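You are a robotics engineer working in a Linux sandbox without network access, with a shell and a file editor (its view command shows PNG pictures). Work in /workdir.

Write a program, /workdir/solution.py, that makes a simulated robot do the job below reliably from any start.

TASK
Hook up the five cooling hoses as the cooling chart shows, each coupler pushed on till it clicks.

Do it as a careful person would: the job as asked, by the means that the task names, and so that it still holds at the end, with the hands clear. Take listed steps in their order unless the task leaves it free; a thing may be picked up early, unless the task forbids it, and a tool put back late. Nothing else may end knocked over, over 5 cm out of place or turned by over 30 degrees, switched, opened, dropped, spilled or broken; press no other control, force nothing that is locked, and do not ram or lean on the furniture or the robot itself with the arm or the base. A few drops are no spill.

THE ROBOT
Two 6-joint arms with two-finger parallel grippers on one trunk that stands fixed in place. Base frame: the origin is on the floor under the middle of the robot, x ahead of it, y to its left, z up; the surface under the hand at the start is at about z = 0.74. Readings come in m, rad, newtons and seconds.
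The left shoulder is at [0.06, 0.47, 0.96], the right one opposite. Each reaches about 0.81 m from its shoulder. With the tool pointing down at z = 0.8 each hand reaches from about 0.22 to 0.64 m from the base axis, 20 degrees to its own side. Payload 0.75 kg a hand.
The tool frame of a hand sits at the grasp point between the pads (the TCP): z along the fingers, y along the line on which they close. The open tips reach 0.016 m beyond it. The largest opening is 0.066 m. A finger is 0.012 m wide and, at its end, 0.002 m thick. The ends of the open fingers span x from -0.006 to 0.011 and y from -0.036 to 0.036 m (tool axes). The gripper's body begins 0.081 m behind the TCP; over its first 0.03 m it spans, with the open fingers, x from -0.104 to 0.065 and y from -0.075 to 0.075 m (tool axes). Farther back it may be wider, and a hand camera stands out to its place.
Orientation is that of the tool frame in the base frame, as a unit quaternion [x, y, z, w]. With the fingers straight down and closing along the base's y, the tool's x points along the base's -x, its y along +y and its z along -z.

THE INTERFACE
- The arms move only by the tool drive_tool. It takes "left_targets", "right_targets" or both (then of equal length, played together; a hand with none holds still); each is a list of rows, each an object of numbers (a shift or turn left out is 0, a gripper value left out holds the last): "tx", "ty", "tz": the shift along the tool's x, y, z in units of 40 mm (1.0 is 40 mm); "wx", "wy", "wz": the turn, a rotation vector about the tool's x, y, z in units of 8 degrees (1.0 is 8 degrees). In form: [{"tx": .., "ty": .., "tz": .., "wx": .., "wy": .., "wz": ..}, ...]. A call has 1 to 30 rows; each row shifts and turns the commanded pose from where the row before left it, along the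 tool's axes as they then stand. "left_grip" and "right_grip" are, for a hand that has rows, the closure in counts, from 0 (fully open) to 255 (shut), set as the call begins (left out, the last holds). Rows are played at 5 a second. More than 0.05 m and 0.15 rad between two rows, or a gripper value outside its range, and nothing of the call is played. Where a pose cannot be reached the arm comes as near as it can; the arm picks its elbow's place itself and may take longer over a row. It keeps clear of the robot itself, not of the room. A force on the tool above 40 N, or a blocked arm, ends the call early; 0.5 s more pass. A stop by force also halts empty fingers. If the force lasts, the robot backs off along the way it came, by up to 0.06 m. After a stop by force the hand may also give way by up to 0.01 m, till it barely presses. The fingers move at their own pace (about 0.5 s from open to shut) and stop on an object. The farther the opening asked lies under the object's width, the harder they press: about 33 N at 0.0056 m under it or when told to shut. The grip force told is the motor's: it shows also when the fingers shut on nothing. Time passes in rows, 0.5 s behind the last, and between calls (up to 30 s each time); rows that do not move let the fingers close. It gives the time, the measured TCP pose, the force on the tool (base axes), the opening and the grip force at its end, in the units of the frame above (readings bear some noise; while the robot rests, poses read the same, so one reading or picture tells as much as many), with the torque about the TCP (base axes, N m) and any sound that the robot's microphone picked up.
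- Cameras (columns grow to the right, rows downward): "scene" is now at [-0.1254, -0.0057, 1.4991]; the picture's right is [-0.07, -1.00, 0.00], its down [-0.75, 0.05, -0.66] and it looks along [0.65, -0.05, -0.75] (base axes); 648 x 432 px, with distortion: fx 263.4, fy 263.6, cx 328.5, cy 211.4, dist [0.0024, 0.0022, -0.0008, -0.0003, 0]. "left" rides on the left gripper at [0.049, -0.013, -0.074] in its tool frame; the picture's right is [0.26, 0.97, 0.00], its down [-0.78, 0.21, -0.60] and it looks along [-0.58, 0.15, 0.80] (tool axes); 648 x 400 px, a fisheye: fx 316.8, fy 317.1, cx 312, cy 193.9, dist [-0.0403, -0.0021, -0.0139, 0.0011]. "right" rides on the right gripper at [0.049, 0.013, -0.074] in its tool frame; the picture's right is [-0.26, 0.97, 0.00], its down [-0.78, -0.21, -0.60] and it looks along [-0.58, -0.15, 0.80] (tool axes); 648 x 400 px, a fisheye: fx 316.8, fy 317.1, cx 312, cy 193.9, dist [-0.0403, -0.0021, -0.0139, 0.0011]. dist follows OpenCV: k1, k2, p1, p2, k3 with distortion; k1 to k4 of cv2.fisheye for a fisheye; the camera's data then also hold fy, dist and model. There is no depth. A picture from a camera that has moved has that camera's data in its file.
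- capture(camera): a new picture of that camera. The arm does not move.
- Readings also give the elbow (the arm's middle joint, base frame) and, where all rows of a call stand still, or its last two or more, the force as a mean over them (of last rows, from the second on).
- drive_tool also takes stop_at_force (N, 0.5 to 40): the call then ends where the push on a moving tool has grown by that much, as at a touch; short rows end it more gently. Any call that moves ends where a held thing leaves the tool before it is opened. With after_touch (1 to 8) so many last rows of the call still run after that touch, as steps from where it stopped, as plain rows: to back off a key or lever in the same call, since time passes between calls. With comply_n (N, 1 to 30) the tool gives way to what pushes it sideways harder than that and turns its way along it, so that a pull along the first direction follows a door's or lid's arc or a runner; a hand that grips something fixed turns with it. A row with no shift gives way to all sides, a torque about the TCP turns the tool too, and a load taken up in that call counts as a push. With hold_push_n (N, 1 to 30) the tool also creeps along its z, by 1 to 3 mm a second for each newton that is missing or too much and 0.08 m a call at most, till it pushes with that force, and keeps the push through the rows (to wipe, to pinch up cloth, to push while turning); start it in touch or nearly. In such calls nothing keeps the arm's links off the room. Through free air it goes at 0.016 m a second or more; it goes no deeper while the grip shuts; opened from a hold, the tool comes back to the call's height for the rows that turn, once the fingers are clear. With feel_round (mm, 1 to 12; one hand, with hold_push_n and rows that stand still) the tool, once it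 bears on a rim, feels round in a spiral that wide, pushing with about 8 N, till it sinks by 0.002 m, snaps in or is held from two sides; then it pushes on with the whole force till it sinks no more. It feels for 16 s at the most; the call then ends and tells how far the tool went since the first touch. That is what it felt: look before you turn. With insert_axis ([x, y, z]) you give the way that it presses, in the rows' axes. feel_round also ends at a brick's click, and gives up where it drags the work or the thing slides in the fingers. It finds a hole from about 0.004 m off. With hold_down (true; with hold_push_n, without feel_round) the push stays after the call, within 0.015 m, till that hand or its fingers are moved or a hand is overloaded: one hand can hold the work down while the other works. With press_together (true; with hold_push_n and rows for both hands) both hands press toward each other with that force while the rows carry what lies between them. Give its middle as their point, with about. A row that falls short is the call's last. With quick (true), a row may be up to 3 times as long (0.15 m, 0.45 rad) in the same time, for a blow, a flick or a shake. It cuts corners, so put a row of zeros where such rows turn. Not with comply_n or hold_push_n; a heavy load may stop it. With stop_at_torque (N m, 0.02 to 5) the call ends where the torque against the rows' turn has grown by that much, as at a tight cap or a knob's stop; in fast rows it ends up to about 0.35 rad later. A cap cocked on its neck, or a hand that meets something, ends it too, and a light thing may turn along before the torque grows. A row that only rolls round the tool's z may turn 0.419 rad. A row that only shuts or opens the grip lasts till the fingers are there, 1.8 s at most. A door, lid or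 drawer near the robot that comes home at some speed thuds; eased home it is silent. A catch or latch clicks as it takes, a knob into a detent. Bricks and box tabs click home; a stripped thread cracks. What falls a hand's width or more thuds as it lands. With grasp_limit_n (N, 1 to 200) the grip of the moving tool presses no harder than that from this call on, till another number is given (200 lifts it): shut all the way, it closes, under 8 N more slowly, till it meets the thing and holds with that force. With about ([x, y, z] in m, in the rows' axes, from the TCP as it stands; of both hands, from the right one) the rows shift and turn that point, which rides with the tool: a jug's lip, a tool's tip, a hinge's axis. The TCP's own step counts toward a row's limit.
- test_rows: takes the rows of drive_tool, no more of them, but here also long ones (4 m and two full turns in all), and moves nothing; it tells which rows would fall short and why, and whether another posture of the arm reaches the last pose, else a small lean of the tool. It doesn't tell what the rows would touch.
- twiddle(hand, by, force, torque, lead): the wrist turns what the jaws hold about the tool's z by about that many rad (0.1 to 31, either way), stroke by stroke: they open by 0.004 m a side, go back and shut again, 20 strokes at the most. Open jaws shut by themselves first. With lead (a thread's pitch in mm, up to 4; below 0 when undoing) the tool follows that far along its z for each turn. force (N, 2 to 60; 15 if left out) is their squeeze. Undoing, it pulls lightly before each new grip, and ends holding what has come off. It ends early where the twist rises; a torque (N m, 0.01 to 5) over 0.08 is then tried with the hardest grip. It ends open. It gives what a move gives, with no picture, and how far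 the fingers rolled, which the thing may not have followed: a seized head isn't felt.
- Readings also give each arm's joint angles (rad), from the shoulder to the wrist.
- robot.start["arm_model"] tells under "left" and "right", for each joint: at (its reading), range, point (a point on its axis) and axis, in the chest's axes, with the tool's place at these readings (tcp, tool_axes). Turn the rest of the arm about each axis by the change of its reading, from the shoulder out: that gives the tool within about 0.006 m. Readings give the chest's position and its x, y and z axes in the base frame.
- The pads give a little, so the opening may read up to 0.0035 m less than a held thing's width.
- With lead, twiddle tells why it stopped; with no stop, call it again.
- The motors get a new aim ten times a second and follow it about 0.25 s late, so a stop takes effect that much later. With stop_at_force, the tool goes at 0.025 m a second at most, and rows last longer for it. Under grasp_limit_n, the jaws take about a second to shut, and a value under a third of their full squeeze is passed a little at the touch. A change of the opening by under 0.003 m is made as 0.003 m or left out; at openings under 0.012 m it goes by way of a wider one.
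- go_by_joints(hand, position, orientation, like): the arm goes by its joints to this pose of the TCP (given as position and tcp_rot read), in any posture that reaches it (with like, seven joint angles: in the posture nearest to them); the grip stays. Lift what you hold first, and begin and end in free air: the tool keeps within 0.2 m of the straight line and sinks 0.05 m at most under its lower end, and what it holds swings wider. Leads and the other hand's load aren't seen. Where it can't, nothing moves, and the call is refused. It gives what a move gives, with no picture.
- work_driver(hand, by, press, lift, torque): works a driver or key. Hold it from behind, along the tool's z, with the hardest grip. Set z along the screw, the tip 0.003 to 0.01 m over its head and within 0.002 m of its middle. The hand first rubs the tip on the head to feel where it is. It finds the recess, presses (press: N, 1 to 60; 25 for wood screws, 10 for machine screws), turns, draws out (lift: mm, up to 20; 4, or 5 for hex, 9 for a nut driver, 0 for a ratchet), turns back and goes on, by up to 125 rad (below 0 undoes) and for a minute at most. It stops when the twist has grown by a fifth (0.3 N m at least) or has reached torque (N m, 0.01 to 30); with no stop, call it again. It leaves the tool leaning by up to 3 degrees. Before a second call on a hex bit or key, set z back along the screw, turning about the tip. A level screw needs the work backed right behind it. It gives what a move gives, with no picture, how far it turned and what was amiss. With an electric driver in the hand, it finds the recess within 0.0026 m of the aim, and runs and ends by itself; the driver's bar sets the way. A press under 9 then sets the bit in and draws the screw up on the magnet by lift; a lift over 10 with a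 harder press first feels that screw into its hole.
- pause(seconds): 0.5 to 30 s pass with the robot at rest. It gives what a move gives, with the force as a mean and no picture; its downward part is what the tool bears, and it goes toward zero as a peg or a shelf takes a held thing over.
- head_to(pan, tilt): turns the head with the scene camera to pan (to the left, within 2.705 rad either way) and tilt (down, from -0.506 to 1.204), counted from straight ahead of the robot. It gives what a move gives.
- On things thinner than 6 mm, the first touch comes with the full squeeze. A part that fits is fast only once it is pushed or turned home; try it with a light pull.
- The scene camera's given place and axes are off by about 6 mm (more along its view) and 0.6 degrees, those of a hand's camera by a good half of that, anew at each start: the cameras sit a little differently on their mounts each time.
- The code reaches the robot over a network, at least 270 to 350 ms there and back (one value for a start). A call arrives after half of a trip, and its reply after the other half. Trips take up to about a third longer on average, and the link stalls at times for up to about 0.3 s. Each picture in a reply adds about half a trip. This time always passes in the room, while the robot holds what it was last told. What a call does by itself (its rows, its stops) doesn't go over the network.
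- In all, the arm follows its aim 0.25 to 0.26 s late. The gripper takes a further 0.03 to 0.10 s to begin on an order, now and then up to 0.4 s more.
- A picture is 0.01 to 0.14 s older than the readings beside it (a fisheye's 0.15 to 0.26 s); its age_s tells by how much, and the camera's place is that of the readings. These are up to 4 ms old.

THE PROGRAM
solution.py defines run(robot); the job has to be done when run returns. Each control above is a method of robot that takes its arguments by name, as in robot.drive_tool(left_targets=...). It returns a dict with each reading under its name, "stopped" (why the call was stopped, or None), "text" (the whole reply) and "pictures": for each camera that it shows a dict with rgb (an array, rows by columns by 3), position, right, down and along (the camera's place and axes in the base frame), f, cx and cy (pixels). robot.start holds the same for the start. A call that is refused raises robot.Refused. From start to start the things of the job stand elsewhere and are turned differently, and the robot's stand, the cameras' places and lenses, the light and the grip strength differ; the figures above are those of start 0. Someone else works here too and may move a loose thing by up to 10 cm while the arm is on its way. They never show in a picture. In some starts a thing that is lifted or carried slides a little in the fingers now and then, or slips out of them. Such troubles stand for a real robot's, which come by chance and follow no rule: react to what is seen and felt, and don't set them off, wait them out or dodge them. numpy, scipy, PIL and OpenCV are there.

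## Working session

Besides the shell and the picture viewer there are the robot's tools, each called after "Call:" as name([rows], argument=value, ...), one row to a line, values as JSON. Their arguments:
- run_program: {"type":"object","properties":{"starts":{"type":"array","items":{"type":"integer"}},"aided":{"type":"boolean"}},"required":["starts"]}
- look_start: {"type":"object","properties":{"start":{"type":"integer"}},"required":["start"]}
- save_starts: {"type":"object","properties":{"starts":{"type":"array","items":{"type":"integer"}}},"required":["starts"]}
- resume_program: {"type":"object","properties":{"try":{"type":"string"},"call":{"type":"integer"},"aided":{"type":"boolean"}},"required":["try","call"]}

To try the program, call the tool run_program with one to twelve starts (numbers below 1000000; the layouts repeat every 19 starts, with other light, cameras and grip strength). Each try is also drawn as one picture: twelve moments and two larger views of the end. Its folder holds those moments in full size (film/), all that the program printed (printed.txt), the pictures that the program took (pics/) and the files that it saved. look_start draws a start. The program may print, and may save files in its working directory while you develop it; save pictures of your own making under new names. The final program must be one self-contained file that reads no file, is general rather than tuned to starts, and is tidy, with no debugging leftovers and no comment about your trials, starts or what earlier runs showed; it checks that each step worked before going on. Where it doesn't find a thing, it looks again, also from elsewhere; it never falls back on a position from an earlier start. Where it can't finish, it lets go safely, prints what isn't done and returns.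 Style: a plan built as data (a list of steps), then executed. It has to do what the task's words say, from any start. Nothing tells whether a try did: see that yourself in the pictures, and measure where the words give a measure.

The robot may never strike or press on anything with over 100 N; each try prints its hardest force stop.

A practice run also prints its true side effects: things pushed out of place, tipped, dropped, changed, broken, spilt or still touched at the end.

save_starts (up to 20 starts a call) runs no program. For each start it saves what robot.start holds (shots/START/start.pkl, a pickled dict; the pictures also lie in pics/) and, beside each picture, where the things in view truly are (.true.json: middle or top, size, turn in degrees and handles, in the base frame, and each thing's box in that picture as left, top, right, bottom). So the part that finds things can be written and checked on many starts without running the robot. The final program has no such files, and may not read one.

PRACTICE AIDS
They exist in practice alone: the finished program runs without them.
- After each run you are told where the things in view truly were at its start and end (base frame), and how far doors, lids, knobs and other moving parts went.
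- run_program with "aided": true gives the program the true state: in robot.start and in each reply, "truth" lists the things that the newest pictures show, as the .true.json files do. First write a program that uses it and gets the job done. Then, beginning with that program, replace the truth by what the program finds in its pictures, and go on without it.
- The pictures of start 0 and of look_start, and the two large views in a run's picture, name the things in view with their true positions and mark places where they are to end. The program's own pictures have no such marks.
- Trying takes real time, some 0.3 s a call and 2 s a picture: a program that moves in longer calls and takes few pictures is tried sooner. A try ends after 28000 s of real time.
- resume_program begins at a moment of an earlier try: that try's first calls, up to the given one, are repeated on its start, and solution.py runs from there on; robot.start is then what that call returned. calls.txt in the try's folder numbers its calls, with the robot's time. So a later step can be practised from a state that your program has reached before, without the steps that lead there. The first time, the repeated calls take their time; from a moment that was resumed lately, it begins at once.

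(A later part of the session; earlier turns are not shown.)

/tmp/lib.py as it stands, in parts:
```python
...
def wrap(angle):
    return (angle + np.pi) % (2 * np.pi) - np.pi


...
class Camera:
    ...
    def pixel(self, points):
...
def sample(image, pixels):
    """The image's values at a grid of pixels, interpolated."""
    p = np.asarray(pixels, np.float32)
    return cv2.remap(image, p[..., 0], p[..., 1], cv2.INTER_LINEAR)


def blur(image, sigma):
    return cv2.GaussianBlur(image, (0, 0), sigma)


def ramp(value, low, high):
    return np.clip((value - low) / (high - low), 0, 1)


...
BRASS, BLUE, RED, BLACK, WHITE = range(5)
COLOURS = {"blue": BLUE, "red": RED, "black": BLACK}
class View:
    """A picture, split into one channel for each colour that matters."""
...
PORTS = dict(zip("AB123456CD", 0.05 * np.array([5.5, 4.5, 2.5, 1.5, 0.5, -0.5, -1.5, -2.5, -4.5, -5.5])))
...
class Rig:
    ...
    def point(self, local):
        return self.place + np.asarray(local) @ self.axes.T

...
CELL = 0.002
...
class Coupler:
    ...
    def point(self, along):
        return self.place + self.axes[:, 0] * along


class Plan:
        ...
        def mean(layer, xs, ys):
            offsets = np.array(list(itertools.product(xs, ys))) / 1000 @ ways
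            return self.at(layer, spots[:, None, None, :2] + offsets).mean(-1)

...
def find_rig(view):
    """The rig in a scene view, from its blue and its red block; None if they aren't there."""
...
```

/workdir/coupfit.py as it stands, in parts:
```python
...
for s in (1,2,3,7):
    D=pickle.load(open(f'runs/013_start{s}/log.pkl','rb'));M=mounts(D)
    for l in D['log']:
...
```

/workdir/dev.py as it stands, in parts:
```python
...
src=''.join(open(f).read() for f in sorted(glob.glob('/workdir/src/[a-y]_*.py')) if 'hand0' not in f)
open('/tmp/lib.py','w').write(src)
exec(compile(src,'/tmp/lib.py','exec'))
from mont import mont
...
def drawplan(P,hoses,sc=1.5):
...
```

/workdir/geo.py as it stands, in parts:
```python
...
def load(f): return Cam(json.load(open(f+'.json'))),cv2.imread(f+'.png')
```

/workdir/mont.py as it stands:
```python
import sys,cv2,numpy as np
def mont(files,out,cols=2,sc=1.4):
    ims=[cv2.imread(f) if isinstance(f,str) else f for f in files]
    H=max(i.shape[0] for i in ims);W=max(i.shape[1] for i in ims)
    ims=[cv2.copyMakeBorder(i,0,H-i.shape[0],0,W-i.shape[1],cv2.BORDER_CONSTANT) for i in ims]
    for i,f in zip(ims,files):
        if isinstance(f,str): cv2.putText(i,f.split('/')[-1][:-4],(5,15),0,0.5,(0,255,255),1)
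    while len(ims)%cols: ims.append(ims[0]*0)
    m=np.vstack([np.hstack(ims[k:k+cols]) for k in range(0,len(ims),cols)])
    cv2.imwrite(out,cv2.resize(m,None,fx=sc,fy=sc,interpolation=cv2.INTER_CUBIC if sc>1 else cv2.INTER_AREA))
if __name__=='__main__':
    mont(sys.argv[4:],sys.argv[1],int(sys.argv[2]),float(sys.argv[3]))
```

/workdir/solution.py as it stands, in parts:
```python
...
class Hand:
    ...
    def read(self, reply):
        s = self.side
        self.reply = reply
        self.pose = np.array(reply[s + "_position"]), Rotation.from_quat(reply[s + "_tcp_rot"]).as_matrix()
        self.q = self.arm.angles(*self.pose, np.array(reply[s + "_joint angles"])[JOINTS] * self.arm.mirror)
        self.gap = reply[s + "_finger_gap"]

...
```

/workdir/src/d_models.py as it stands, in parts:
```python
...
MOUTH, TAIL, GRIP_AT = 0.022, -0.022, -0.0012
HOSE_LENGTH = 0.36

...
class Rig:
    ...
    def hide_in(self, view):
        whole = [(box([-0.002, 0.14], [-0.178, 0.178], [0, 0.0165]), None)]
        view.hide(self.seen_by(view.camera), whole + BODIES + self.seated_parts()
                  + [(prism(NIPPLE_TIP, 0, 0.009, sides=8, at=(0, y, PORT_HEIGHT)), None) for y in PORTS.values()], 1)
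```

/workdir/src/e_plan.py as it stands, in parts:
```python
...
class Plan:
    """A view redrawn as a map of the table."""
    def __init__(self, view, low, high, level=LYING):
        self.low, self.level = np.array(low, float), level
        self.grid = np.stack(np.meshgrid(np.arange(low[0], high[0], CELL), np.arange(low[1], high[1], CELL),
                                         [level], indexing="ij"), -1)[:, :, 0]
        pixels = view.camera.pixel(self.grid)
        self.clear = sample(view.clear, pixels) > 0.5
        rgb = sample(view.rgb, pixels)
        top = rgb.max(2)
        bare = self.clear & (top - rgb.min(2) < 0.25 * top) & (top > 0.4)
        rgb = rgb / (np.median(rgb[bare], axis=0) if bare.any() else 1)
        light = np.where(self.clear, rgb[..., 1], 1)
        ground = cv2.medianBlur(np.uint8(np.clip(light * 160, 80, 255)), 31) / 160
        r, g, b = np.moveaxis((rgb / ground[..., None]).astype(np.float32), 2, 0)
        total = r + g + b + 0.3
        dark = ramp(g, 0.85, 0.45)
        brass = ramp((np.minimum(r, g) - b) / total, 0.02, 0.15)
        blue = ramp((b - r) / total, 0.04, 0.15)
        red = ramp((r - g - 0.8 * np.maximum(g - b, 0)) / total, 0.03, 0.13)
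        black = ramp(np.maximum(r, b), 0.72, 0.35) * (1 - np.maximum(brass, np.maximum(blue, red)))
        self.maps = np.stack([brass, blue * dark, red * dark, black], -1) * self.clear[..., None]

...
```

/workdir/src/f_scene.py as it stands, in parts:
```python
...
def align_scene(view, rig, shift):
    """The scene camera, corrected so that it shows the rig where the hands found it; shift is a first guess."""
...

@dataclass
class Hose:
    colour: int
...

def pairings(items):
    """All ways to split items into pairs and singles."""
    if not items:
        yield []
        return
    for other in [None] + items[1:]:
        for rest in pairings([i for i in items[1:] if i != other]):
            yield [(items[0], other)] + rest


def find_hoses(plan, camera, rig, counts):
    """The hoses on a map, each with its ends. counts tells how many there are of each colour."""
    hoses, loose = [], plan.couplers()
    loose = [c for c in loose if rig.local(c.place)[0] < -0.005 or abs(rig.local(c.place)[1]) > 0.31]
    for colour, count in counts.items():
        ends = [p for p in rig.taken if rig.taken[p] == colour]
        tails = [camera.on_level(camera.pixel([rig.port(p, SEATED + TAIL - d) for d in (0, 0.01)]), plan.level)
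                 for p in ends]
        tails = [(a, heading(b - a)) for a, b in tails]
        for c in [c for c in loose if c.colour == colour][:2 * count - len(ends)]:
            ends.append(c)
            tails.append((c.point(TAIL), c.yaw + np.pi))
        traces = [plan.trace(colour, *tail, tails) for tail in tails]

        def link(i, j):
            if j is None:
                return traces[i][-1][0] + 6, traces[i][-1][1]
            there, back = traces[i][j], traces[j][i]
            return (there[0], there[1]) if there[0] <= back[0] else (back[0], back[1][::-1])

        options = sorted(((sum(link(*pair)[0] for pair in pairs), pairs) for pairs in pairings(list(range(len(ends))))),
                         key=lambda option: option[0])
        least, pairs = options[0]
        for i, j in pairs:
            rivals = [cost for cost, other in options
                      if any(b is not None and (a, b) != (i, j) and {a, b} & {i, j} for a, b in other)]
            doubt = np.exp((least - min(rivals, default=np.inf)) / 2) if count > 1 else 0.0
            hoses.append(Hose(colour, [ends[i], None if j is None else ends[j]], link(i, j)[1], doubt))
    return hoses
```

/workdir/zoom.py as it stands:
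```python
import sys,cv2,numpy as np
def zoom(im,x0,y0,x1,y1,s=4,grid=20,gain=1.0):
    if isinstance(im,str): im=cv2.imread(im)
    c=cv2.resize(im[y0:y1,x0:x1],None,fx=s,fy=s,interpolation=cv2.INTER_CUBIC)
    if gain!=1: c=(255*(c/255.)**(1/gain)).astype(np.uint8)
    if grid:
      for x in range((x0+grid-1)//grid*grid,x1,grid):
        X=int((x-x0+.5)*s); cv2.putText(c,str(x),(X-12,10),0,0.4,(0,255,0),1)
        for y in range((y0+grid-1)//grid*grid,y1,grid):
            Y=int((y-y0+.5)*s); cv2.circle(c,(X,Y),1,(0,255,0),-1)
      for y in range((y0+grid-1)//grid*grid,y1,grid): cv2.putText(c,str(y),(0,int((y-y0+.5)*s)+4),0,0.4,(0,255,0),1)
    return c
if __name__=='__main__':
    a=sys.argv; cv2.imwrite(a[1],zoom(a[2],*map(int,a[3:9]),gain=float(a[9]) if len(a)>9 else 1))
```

View /workdir/v/a.png

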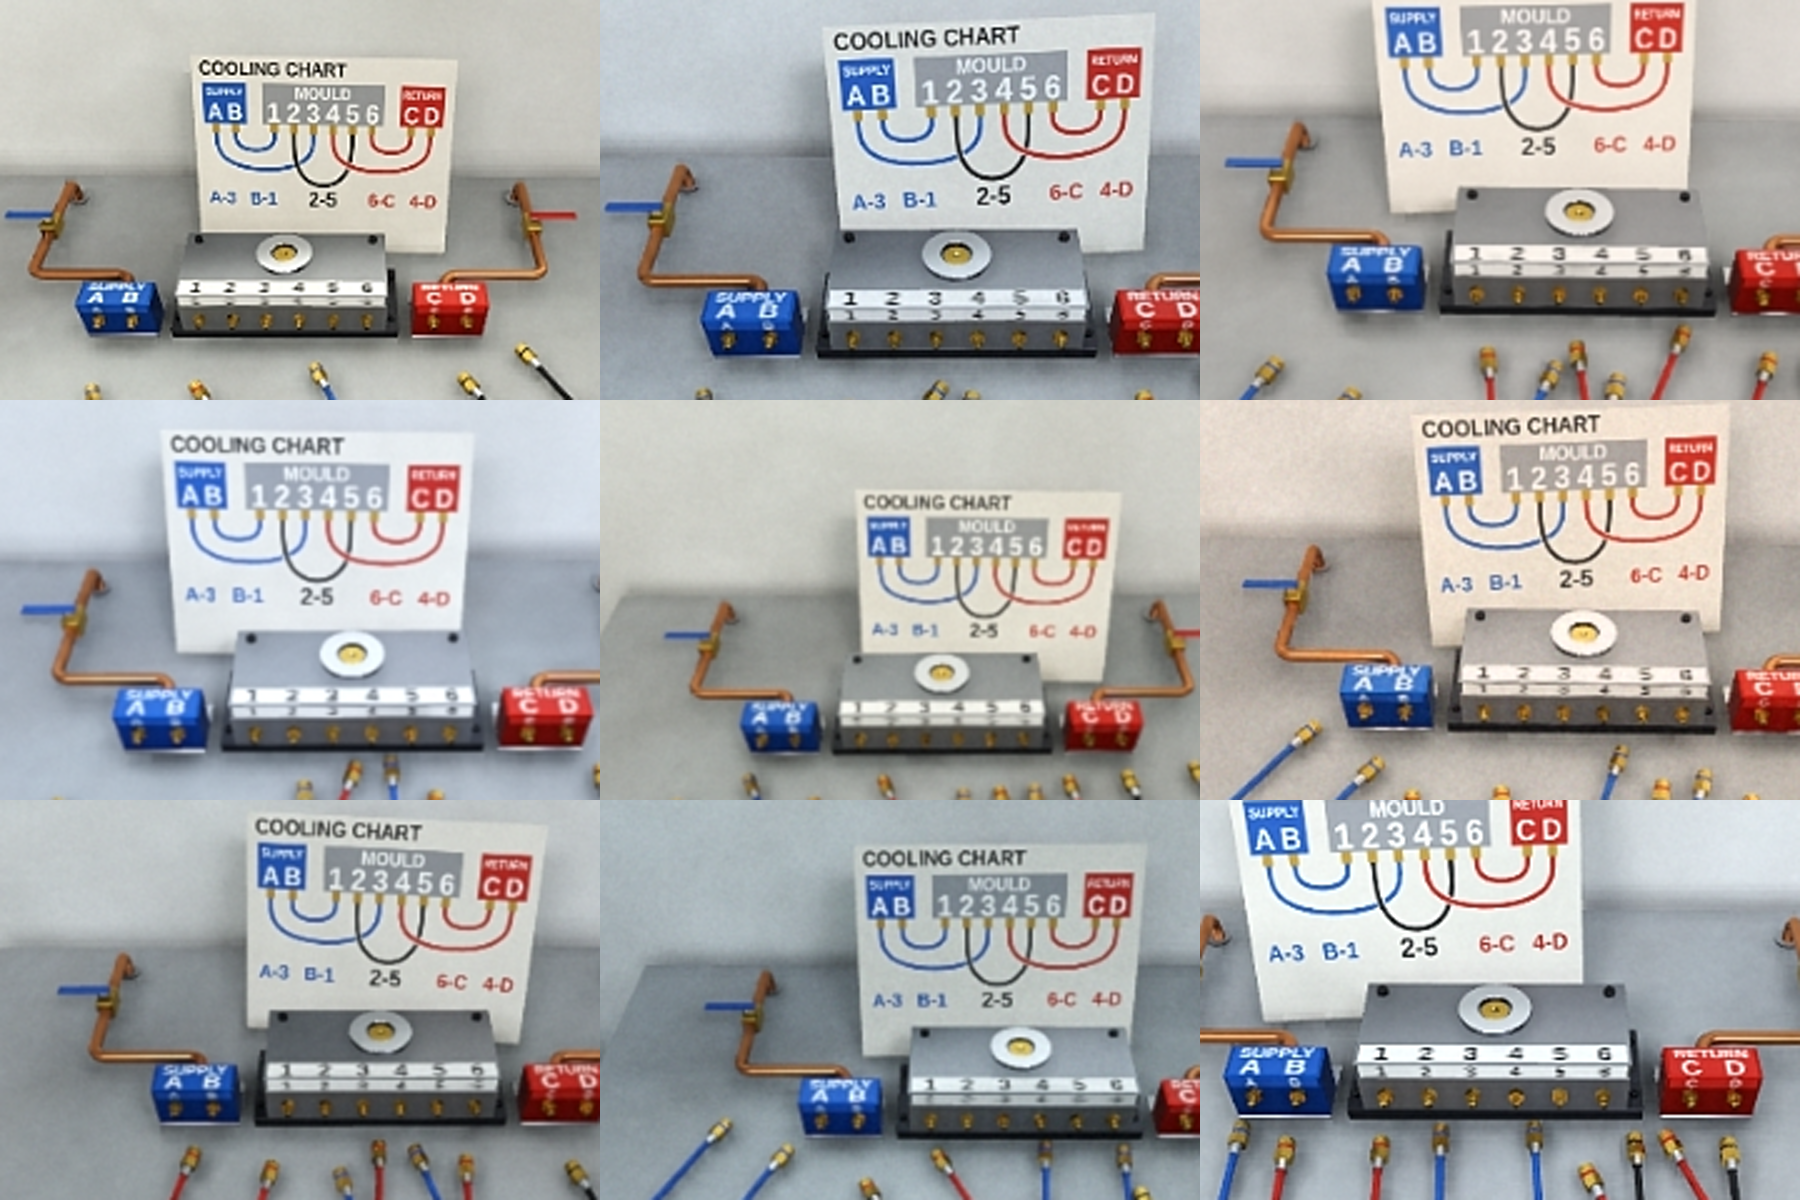

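```bash
cd /workdir; cat > t.py <<'E'
exec(open('dev.py').read())
def blobs(mask):
    n,_,st,ce=cv2.connectedComponentsWithStats(mask)
    return list(zip(st[1:,4],ce[1:]))
ims=[]
for s in range(10):
    r=pickle.load(open(f'runs/004_start{s}/log.pkl','rb'))[1]
    v=View(r['pictures']['scene']);rig=find_rig(v)
    for lean in (0.2,):
        ys,zs=np.meshgrid(np.arange(.4,-.4,-.002),np.arange(.36,.05,-.002))
        G=rig.point(np.stack([.27+lean*zs,ys,zs],-1))
        px=v.camera.pixel(G)
        im=sample(v.rgb,px)
        ims.append((np.clip(im[...,::-1]*190,0,255)).astype(np.uint8))
mont(ims,'v/a.png',2,2)
E
python3 t.py
```

```text
(no output)
```

View /workdir/v/a.png

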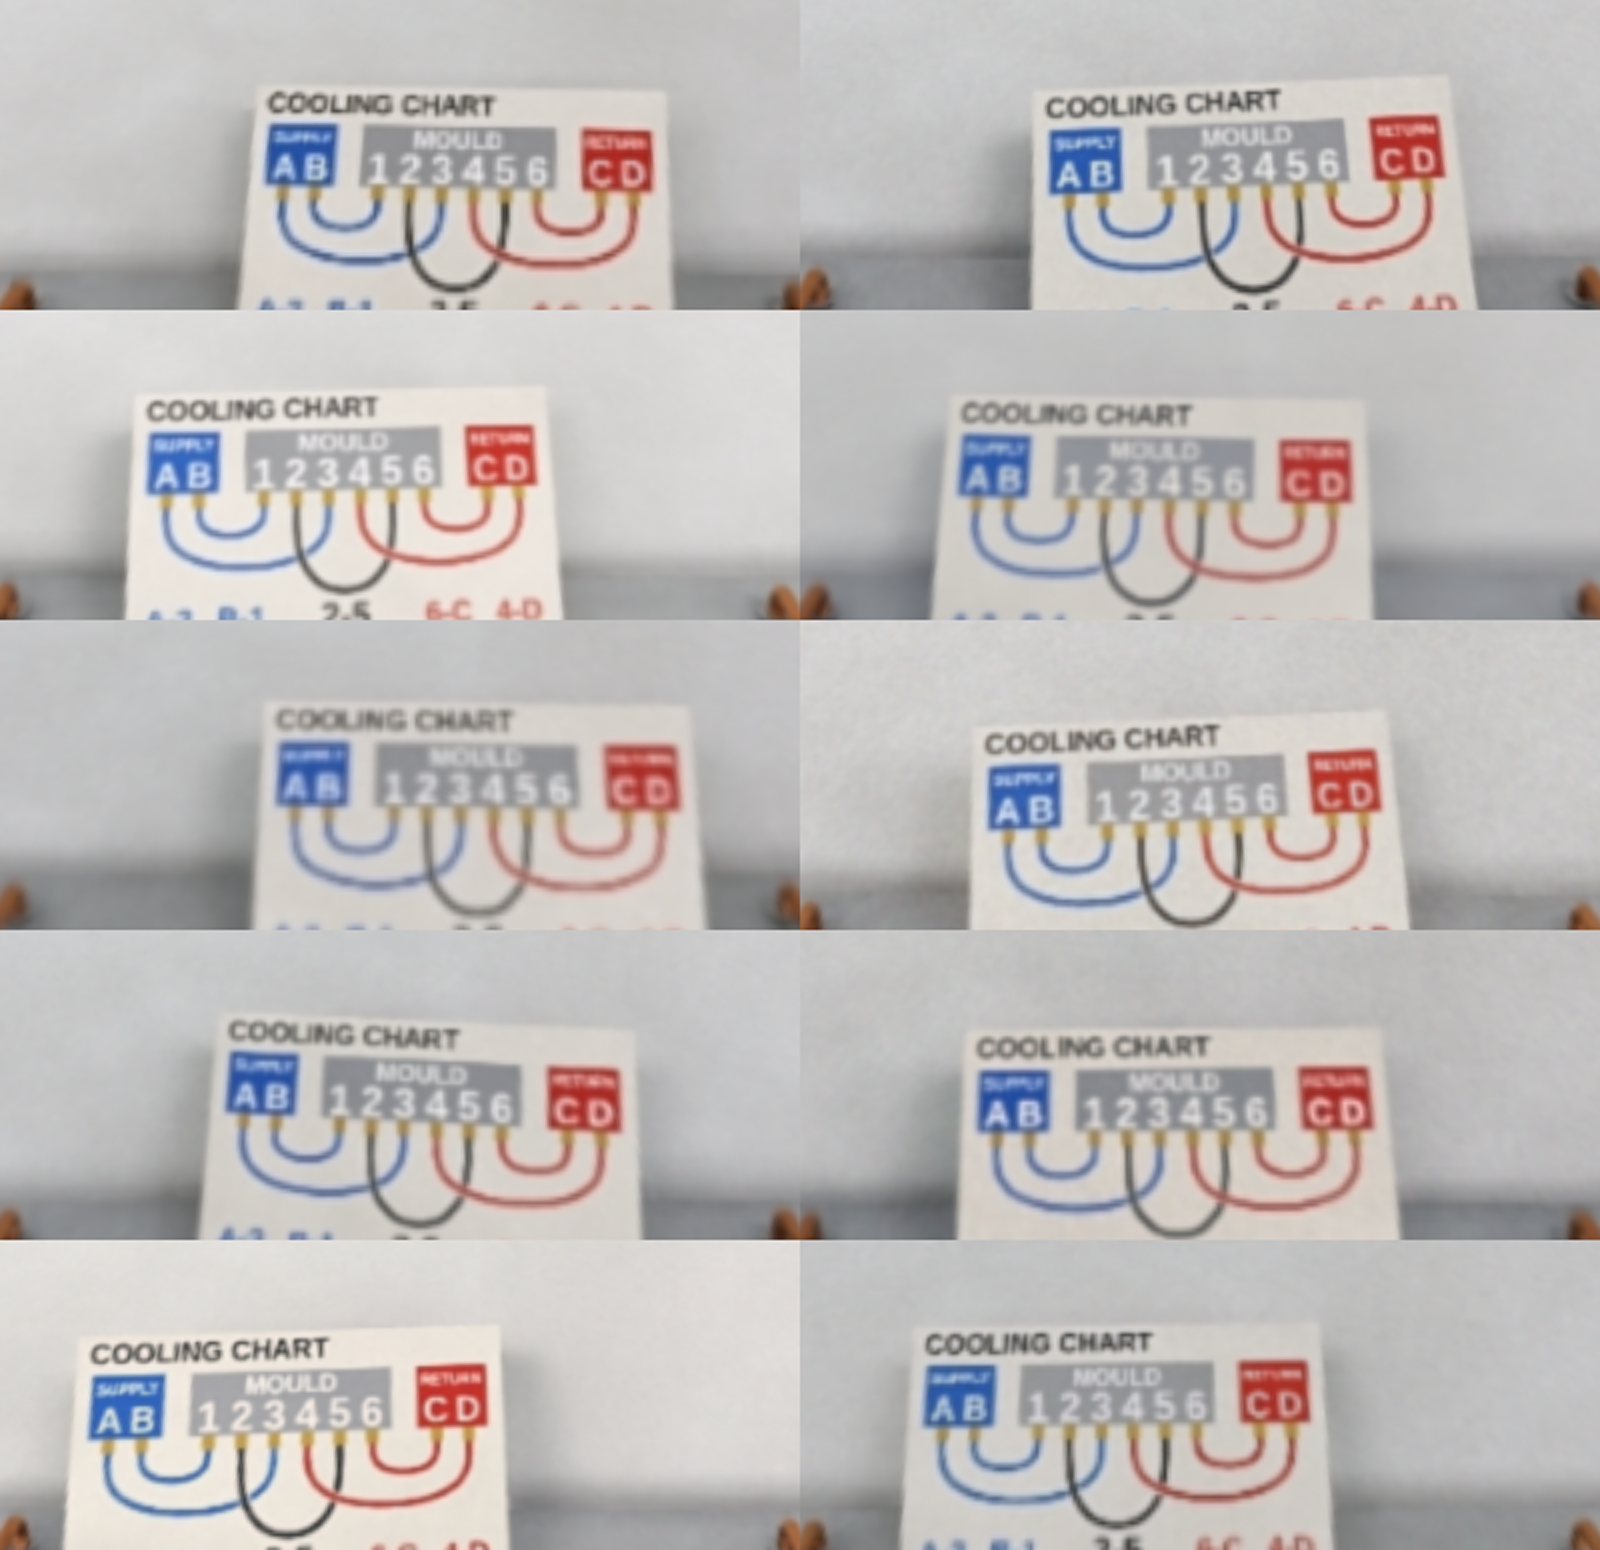

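```bash
cd /workdir; python3 - <<'E'
s=open('src/f_scene.py').read()
i=s.index('def pairings');j=s.index('def find_hoses')
pair=s[i:j]
s=s[:i]+s[j:]
chart='''def pairings(items, singles=False):
    """All ways to split items into pairs; a single is paired with None."""
    if not items:
        yield []
        return
    for other in [None] * singles + items[1:]:
        for rest in pairings([i for i in items[1:] if i != other], singles):
            yield [(items[0], other)] + rest


def read_chart(view, rig):
    """The chart's hoses as (colour, left port, right port); None if it can't be read.

    The chart leans behind the mould. It shows the ports in their true order and spacing between a blue
    and a red box, and each hose as a U below them.
    """
    ys, zs = np.meshgrid(np.arange(0.45, -0.45, -CELL), np.arange(0.36, -0.02, -CELL))
    pixels = view.camera.pixel(rig.point(np.stack([0.25 + 0.4 * zs, ys, zs], -1)))
    rgb = sample(view.rgb, pixels)
    centres = []
    for colour in (BLUE, RED):
        ink = cv2.morphologyEx(sample(view.channels[..., colour], pixels), cv2.MORPH_CLOSE, np.ones((7, 7)))
        ink = cv2.morphologyEx(np.uint8((ink > 0.3) & (zs > 0.08)), cv2.MORPH_OPEN, np.ones((13, 13)))
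        count, _, stats, middles = cv2.connectedComponentsWithStats(ink)
        if count < 2:
            return None
        centres.append(middles[1 + stats[1:, cv2.CC_STAT_AREA].argmax()])
    across = (centres[1] - centres[0]) / 10
    light = blur(rgb.min(2), 0.8)
    ink = 1 - light / np.maximum(cv2.morphologyEx(light, cv2.MORPH_CLOSE, np.ones((9, 9))), 0.01)
    t = np.linspace(0.1, np.pi - 0.1, 40)
    u, v = np.sign(np.cos(t)) * np.abs(np.cos(t)) ** 0.85, np.sin(t) ** 0.85
    readings = []
    for shear, grow in itertools.product((-0.1, -0.05, 0, 0.05, 0.1), (-0.015, 0, 0.015)):
        down, arcs = np.array([shear, 1]) * np.linalg.norm(across), {}
        for a, b in itertools.combinations(PORTS, 2):
            depth = 1.3 + np.arange(0.6, 4.2, 0.06)[:, None] * v
            side = -10 * (PORTS[a] + PORTS[b] + (PORTS[a] - PORTS[b]) * u) * (1 + grow * depth)
            curves = np.mean(centres, 0) + side[..., None] * across + depth[..., None] * down
            inked = np.sort(sample(ink, curves), axis=1)[:, :20].mean(1)
            arcs[a, b] = inked.max(), curves[inked.argmax()]
        readings += [([arcs[pair] for pair in pairs], pairs) for pairs in pairings(list(PORTS))]
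    arcs, pairs = max(readings, key=lambda reading: sum(inked for inked, _ in reading[0]))
    if min(inked for inked, _ in arcs) < 0.1:
        return None
    paper = np.percentile(sample(rgb, arcs[0][1][None] + 0.4 * down)[0], 80, axis=0)
    hoses = []
    for (_, curve), (a, b) in zip(arcs, pairs):
        r, g, bl = np.median(1 - sample(rgb, curve[None])[0] / paper, axis=0)
        hoses.append((BLUE if bl < 0.65 * r else RED if r < 0.65 * bl else BLACK, a, b))
    return hoses


'''
k=s.index('@dataclass\nclass Hose')
s=s[:k]+chart+s[k:]
s=s.replace("pairings(list(range(len(ends))))","pairings(list(range(len(ends))), True)")
open('src/f_scene.py','w').write(s)
E
cat > t.py <<'E'
exec(open('dev.py').read().replace("exec(compile(src,","exec(compile(src.replace('    if min(inked for','    print(np.round([a for a,_ in arcs],2),sorted({tuple(p):round(float(sum(a for a,_ in r)),2) for r,p in sorted(readings,key=lambda reading: sum(inked for inked, _ in reading[0]))}.values())[-3:])\\n    if min(inked for').replace('        hoses.append((BLUE if','        print(round(bl/r,2),end=\" \")\\n        hoses.append((BLUE if'),"))
import time
R=[pickle.load(open(f'runs/004_start{s}/log.pkl','rb'))[1] for s in range(10)]+[pickle.load(open(f'runs/013_start{s}/log.pkl','rb'))['scene'] for s in (1,2,3,7)]
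for r in R:
    v=View(r['pictures']['scene']);rig=find_rig(v);t=time.time()
    print(read_chart(v,rig),round(time.time()-t,2))
E
python3 t.py
```

```text
[0.33 0.36 0.43 0.42 0.45] [1.7, 1.7, 1.99]
0.56 0.54 1.07 2.33 2.24 [(1, 'A', '3'), (1, 'B', '1'), (3, '2', '5'), (2, '4', 'D'), (2, '6', 'C')] 0.13
[0.35 0.39 0.46 0.45 0.49] [1.76, 1.81, 2.13]
0.46 0.43 0.99 2.37 2.41 [(1, 'A', '3'), (1, 'B', '1'), (3, '2', '5'), (2, '4', 'D'), (2, '6', 'C')] 0.13
[0.3  0.31 0.4  0.36 0.39] [1.42, 1.43, 1.77]
0.46 0.45 1.05 2.62 2.68 [(1, 'A', '3'), (1, 'B', '1'), (3, '2', '5'), (2, '4', 'D'), (2, '6', 'C')] 0.12
None 0.01
None 0.01
[0.25 0.27 0.37 0.39 0.41] [1.52, 1.52, 1.7]
0.5 0.47 1.08 2.71 2.69 [(1, 'A', '3'), (1, 'B', '1'), (3, '2', '5'), (2, '4', 'D'), (2, '6', 'C')] 0.16
[0.33 0.36 0.31 0.22 0.18] [1.18, 1.25, 1.4]
0.54 0.54 1.08 3.39 2.58 [(1, 'A', '3'), (1, 'B', '1'), (3, '2', '5'), (2, '4', 'D'), (2, '6', 'C')] 0.13
[0.29 0.33 0.25 0.29 0.34] [1.3, 1.39, 1.51]
0.51 0.49 1.06 2.23 2.28 [(1, 'A', '3'), (1, 'B', '1'), (3, '2', '5'), (2, '4', 'D'), (2, '6', 'C')] 0.12
[0.28 0.4  0.42 0.43 0.5 ] [1.73, 1.77, 2.03]
0.44 0.42 1.01 2.21 2.23 [(1, 'A', '3'), (1, 'B', '1'), (3, '2', '5'), (2, '4', 'D'), (2, '6', 'C')] 0.13
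[0.34 0.39 0.42 0.37 0.42] [1.56, 1.57, 1.93]
0.48 0.52 1.05 2.4 2.41 [(1, 'A', '3'), (1, 'B', '1'), (3, '2', '5'), (2, '4', 'D'), (2, '6', 'C')] 0.12
[0.35 0.38 0.47 0.44 0.47] [1.73, 1.8, 2.12]
0.46 0.44 0.99 2.37 2.45 [(1, 'A', '3'), (1, 'B', '1'), (3, '2', '5'), (2, '4', 'D'), (2, '6', 'C')] 0.13
[0.3  0.33 0.39 0.34 0.39] [1.42, 1.43, 1.75]
0.46 0.47 1.06 2.55 2.58 [(1, 'A', '3'), (1, 'B', '1'), (3, '2', '5'), (2, '4', 'D'), (2, '6', 'C')] 0.12
None 0.0
[0.21 0.24 0.3  0.22 0.23] [1.0, 1.02, 1.19]
0.47 0.5 1.0 2.34 2.61 [(1, 'A', '3'), (1, 'B', '1'), (3, '2', '5'), (2, '4', 'D'), (2, '6', 'C')] 0.15
```

```bash
cd /workdir; python3 - <<'E'
s=open('src/f_scene.py').read()
i=s.index("    centres = []\n");j=s.index("    across = (centres[1]")
s=s[:i]+'''    centres = []
    for colour in (BLUE, RED):
        ink = cv2.morphologyEx(sample(view.channels[..., colour], pixels), cv2.MORPH_CLOSE, np.ones((15, 15)))
        ink = cv2.blur(cv2.morphologyEx(ink, cv2.MORPH_OPEN, np.ones((13, 13))), (5, 5)) * (zs > 0.08)
        if ink.max() < 0.2:
            return None
        _, _, stats, middles = cv2.connectedComponentsWithStats(np.uint8(ink > 0.5 * ink.max()))
        centres.append(middles[1 + stats[1:, cv2.CC_STAT_AREA].argmax()])
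'''+s[j:]
open('src/f_scene.py','w').write(s)
E
python3 t.py
```

```text
[0.39 0.41 0.46 0.4  0.45] [1.7, 1.7, 2.11]
0.52 0.56 1.06 2.35 2.26 [(1, 'A', '3'), (1, 'B', '1'), (3, '2', '5'), (2, '4', 'D'), (2, '6', 'C')] 0.12
[0.36 0.39 0.46 0.45 0.48] [1.74, 1.8, 2.15]
0.44 0.41 1.01 2.35 2.48 [(1, 'A', '3'), (1, 'B', '1'), (3, '2', '5'), (2, '4', 'D'), (2, '6', 'C')] 0.13
[0.26 0.34 0.36 0.37 0.42] [1.43, 1.45, 1.75]
0.48 0.48 1.07 2.59 2.59 [(1, 'A', '3'), (1, 'B', '1'), (3, '2', '5'), (2, '4', 'D'), (2, '6', 'C')] 0.12
[0.29 0.34 0.32 0.28 0.33] [1.28, 1.3, 1.56]
0.46 0.44 1.0 2.49 2.57 [(1, 'A', '3'), (1, 'B', '1'), (3, '2', '5'), (2, '4', 'D'), (2, '6', 'C')] 0.14
[0.25 0.27 0.26 0.26 0.29] [1.12, 1.12, 1.32]
0.57 0.56 1.1 2.65 2.77 [(1, 'A', '3'), (1, 'B', '1'), (3, '2', '5'), (2, '4', 'D'), (2, '6', 'C')] 0.14
[0.28 0.37 0.35 0.36 0.4 ] [1.54, 1.55, 1.76]
0.46 0.48 1.08 2.72 2.87 [(1, 'A', '3'), (1, 'B', '1'), (3, '2', '5'), (2, '4', 'D'), (2, '6', 'C')] 0.13
[0.34 0.36 0.37 0.32 0.35] [1.45, 1.49, 1.75]
0.53 0.53 1.06 2.53 2.69 [(1, 'A', '3'), (1, 'B', '1'), (3, '2', '5'), (2, '4', 'D'), (2, '6', 'C')] 0.13
[0.29 0.31 0.37 0.36 0.37] [1.39, 1.44, 1.69]
0.48 0.49 1.0 2.16 2.23 [(1, 'A', '3'), (1, 'B', '1'), (3, '2', '5'), (2, '4', 'D'), (2, '6', 'C')] 0.14
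[0.35 0.46 0.39 0.44 0.48] [1.76, 1.81, 2.12]
0.4 0.44 1.0 2.21 2.27 [(1, 'A', '3'), (1, 'B', '1'), (3, '2', '5'), (2, '4', 'D'), (2, '6', 'C')] 0.16
[0.34 0.4  0.43 0.41 0.43] [1.64, 1.66, 2.0]
0.5 0.51 1.05 2.32 2.29 [(1, 'A', '3'), (1, 'B', '1'), (3, '2', '5'), (2, '4', 'D'), (2, '6', 'C')] 0.13
[0.35 0.37 0.46 0.45 0.48] [1.78, 1.81, 2.12]
0.44 0.39 1.01 2.31 2.37 [(1, 'A', '3'), (1, 'B', '1'), (3, '2', '5'), (2, '4', 'D'), (2, '6', 'C')] 0.15
[0.25 0.34 0.36 0.37 0.43] [1.46, 1.46, 1.75]
0.47 0.47 1.09 2.57 2.54 [(1, 'A', '3'), (1, 'B', '1'), (3, '2', '5'), (2, '4', 'D'), (2, '6', 'C')] 0.12
[0.29 0.33 0.3  0.26 0.33] [1.27, 1.32, 1.5]
0.45 0.44 1.0 2.42 2.5 [(1, 'A', '3'), (1, 'B', '1'), (3, '2', '5'), (2, '4', 'D'), (2, '6', 'C')] 0.12
[0.28 0.3  0.36 0.36 0.38] [1.4, 1.45, 1.67]
0.49 0.5 1.0 2.17 2.25 [(1, 'A', '3'), (1, 'B', '1'), (3, '2', '5'), (2, '4', 'D'), (2, '6', 'C')] 0.13
```

```bash
cd /workdir; python3 - <<'E'
s=open('src/f_scene.py').read()
s=s.replace("bl < 0.65 * r else","bl < 0.77 * r else")
open('src/f_scene.py','w').write(s)
s=open('src/d_models.py').read()
s=s.replace("HOSE_LENGTH = 0.36","HOSE_LENGTH = 0.41")
open('src/d_models.py','w').write(s)
s=open('src/e_plan.py').read()
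s=s.replace("""        top = rgb.max(2)
        bare""","""        top = rgb.max(2)
        hidden = cv2.morphologyEx(np.uint8(top < 0.45), cv2.MORPH_OPEN, np.ones((17, 17)))
        self.clear &= cv2.dilate(hidden, np.ones((3, 3))) == 0
        bare""")
s=s.replace("dark = ramp(g, 0.85, 0.45)","dark = ramp(np.minimum(r, g), 0.85, 0.45)")
open('src/e_plan.py','w').write(s)
E
cat > t_scene.py <<'E'
exec(open('dev.py').read())
import time
ims=[]
for s in range(10):
    r=pickle.load(open(f'runs/004_start{s}/log.pkl','rb'))[1]
    t=time.time();v=View(r['pictures']['scene']);rig=find_rig(v);t1=time.time()-t
    v.camera=align_scene(v,rig,[0,0,0]);rig.hide_in(v)
    P=Plan(v,(.15,-.62),(.62,.62));H=find_hoses(P,v.camera,rig,{BLUE:2,RED:2,BLACK:1});t=time.time()-t
    cs=[e for h in H for e in h.ends if e]
    T=[t for t in r['truth'] if 'coupler' in t['name']];tp=np.array([t['centre'] for t in T])
    out=[];ex=[]
    for c in cs:
        d=np.linalg.norm(tp[:,:2]-c.place[:2],axis=1);k=d.argmin()
        if d[k]<.03: out.append(np.r_[(c.place-tp[k])[:2]*1000,np.degrees(wrap(c.yaw-np.radians(T[k]['yaw']+90))),c.score,COLOURS[T[k]['name'].split()[0]]==c.colour])
        else: ex.append((c.place[:2].round(2).tolist(),round(float(c.score),2)))
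    o=np.array(out);print(s,len(o),'mean',o.mean(0).round(1),'maxdev',np.abs(o-o.mean(0)).max(0).round(1),'minscore',o[:,3].min().round(2),ex,round(t,1),[(len(h.path)*8-8,round(float(h.doubt),3)) for h in H])
    ims.append(drawplan(P,H,1.4))
mont(ims,'v/a.png',2,1)
E
python3 t_scene.py
```

```text
0 10 mean [ 7.5 -1.1 35.9  0.8  1. ] maxdev [  3.5   1.9 143.7   0.1   0. ] minscore 0.69 [] 3.0 [(408, 0.0), (408, 0.0), (408, 0.0), (408, 0.0), (408, 0.0)]
1 10 mean [ -1.8 -10.8  -1.    0.8   1. ] maxdev [1.8 2.2 3.5 0.1 0. ] minscore 0.74 [] 3.0 [(400, 0.0), (408, 0.0), (400, 0.0), (408, 0.0), (408, 0.0)]
2 10 mean [19.8 10.6  0.2  0.8  1. ] maxdev [3.8 3.4 6.2 0.1 0. ] minscore 0.74 [] 2.9 [(408, 0.0), (400, 0.0), (408, 0.0), (408, 0.0), (408, 0.0)]
3 10 mean [13.5 -7.   0.3  0.7  1. ] maxdev [3.5 3.  2.7 0.2 0. ] minscore 0.49 [] 3.0 [(392, 0.0), (408, 0.0), (400, 0.0), (400, 0.0), (408, 0.0)]
4 10 mean [8.8 8.4 0.3 0.7 1. ] maxdev [1.8 2.6 3.8 0.1 0. ] minscore 0.52 [] 3.1 [(400, 0.0), (408, 0.0), (408, 0.0), (400, 0.0), (400, 0.0)]
5 10 mean [ 4.   3.1 -1.2  0.8  1. ] maxdev [6.  2.1 5.2 0.1 0. ] minscore 0.72 [] 3.1 [(400, 0.0), (408, 0.0), (408, 0.0), (400, 0.0), (400, 0.0)]
6 10 mean [13.8  4.6 -0.6  0.7  1. ] maxdev [2.2 1.6 4.1 0.1 0. ] minscore 0.61 [] 3.0 [(400, 0.0), (400, 0.0), (408, 0.0), (408, 0.0), (400, 0.0)]
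7 10 mean [-5.6 -1.6  0.5  0.7  1. ] maxdev [2.6 3.6 4.  0.2 0. ] minscore 0.5 [] 3.0 [(400, 0.0), (408, 0.0), (400, 0.0), (400, 0.0), (400, 0.0)]
8 10 mean [12.7 10.5 -0.1  0.8  1. ] maxdev [2.3 0.5 2.9 0.2 0. ] minscore 0.63 [] 3.1 [(408, 0.0), (408, 0.0), (408, 0.0), (400, 0.0), (400, 0.0)]
9 10 mean [11.6 -8.3 -3.   0.8  1. ] maxdev [4.4 2.3 3.5 0.1 0. ] minscore 0.7 [] 3.1 [(400, 0.0), (400, 0.0), (408, 0.0), (400, 0.0), (408, 0.0)]
```

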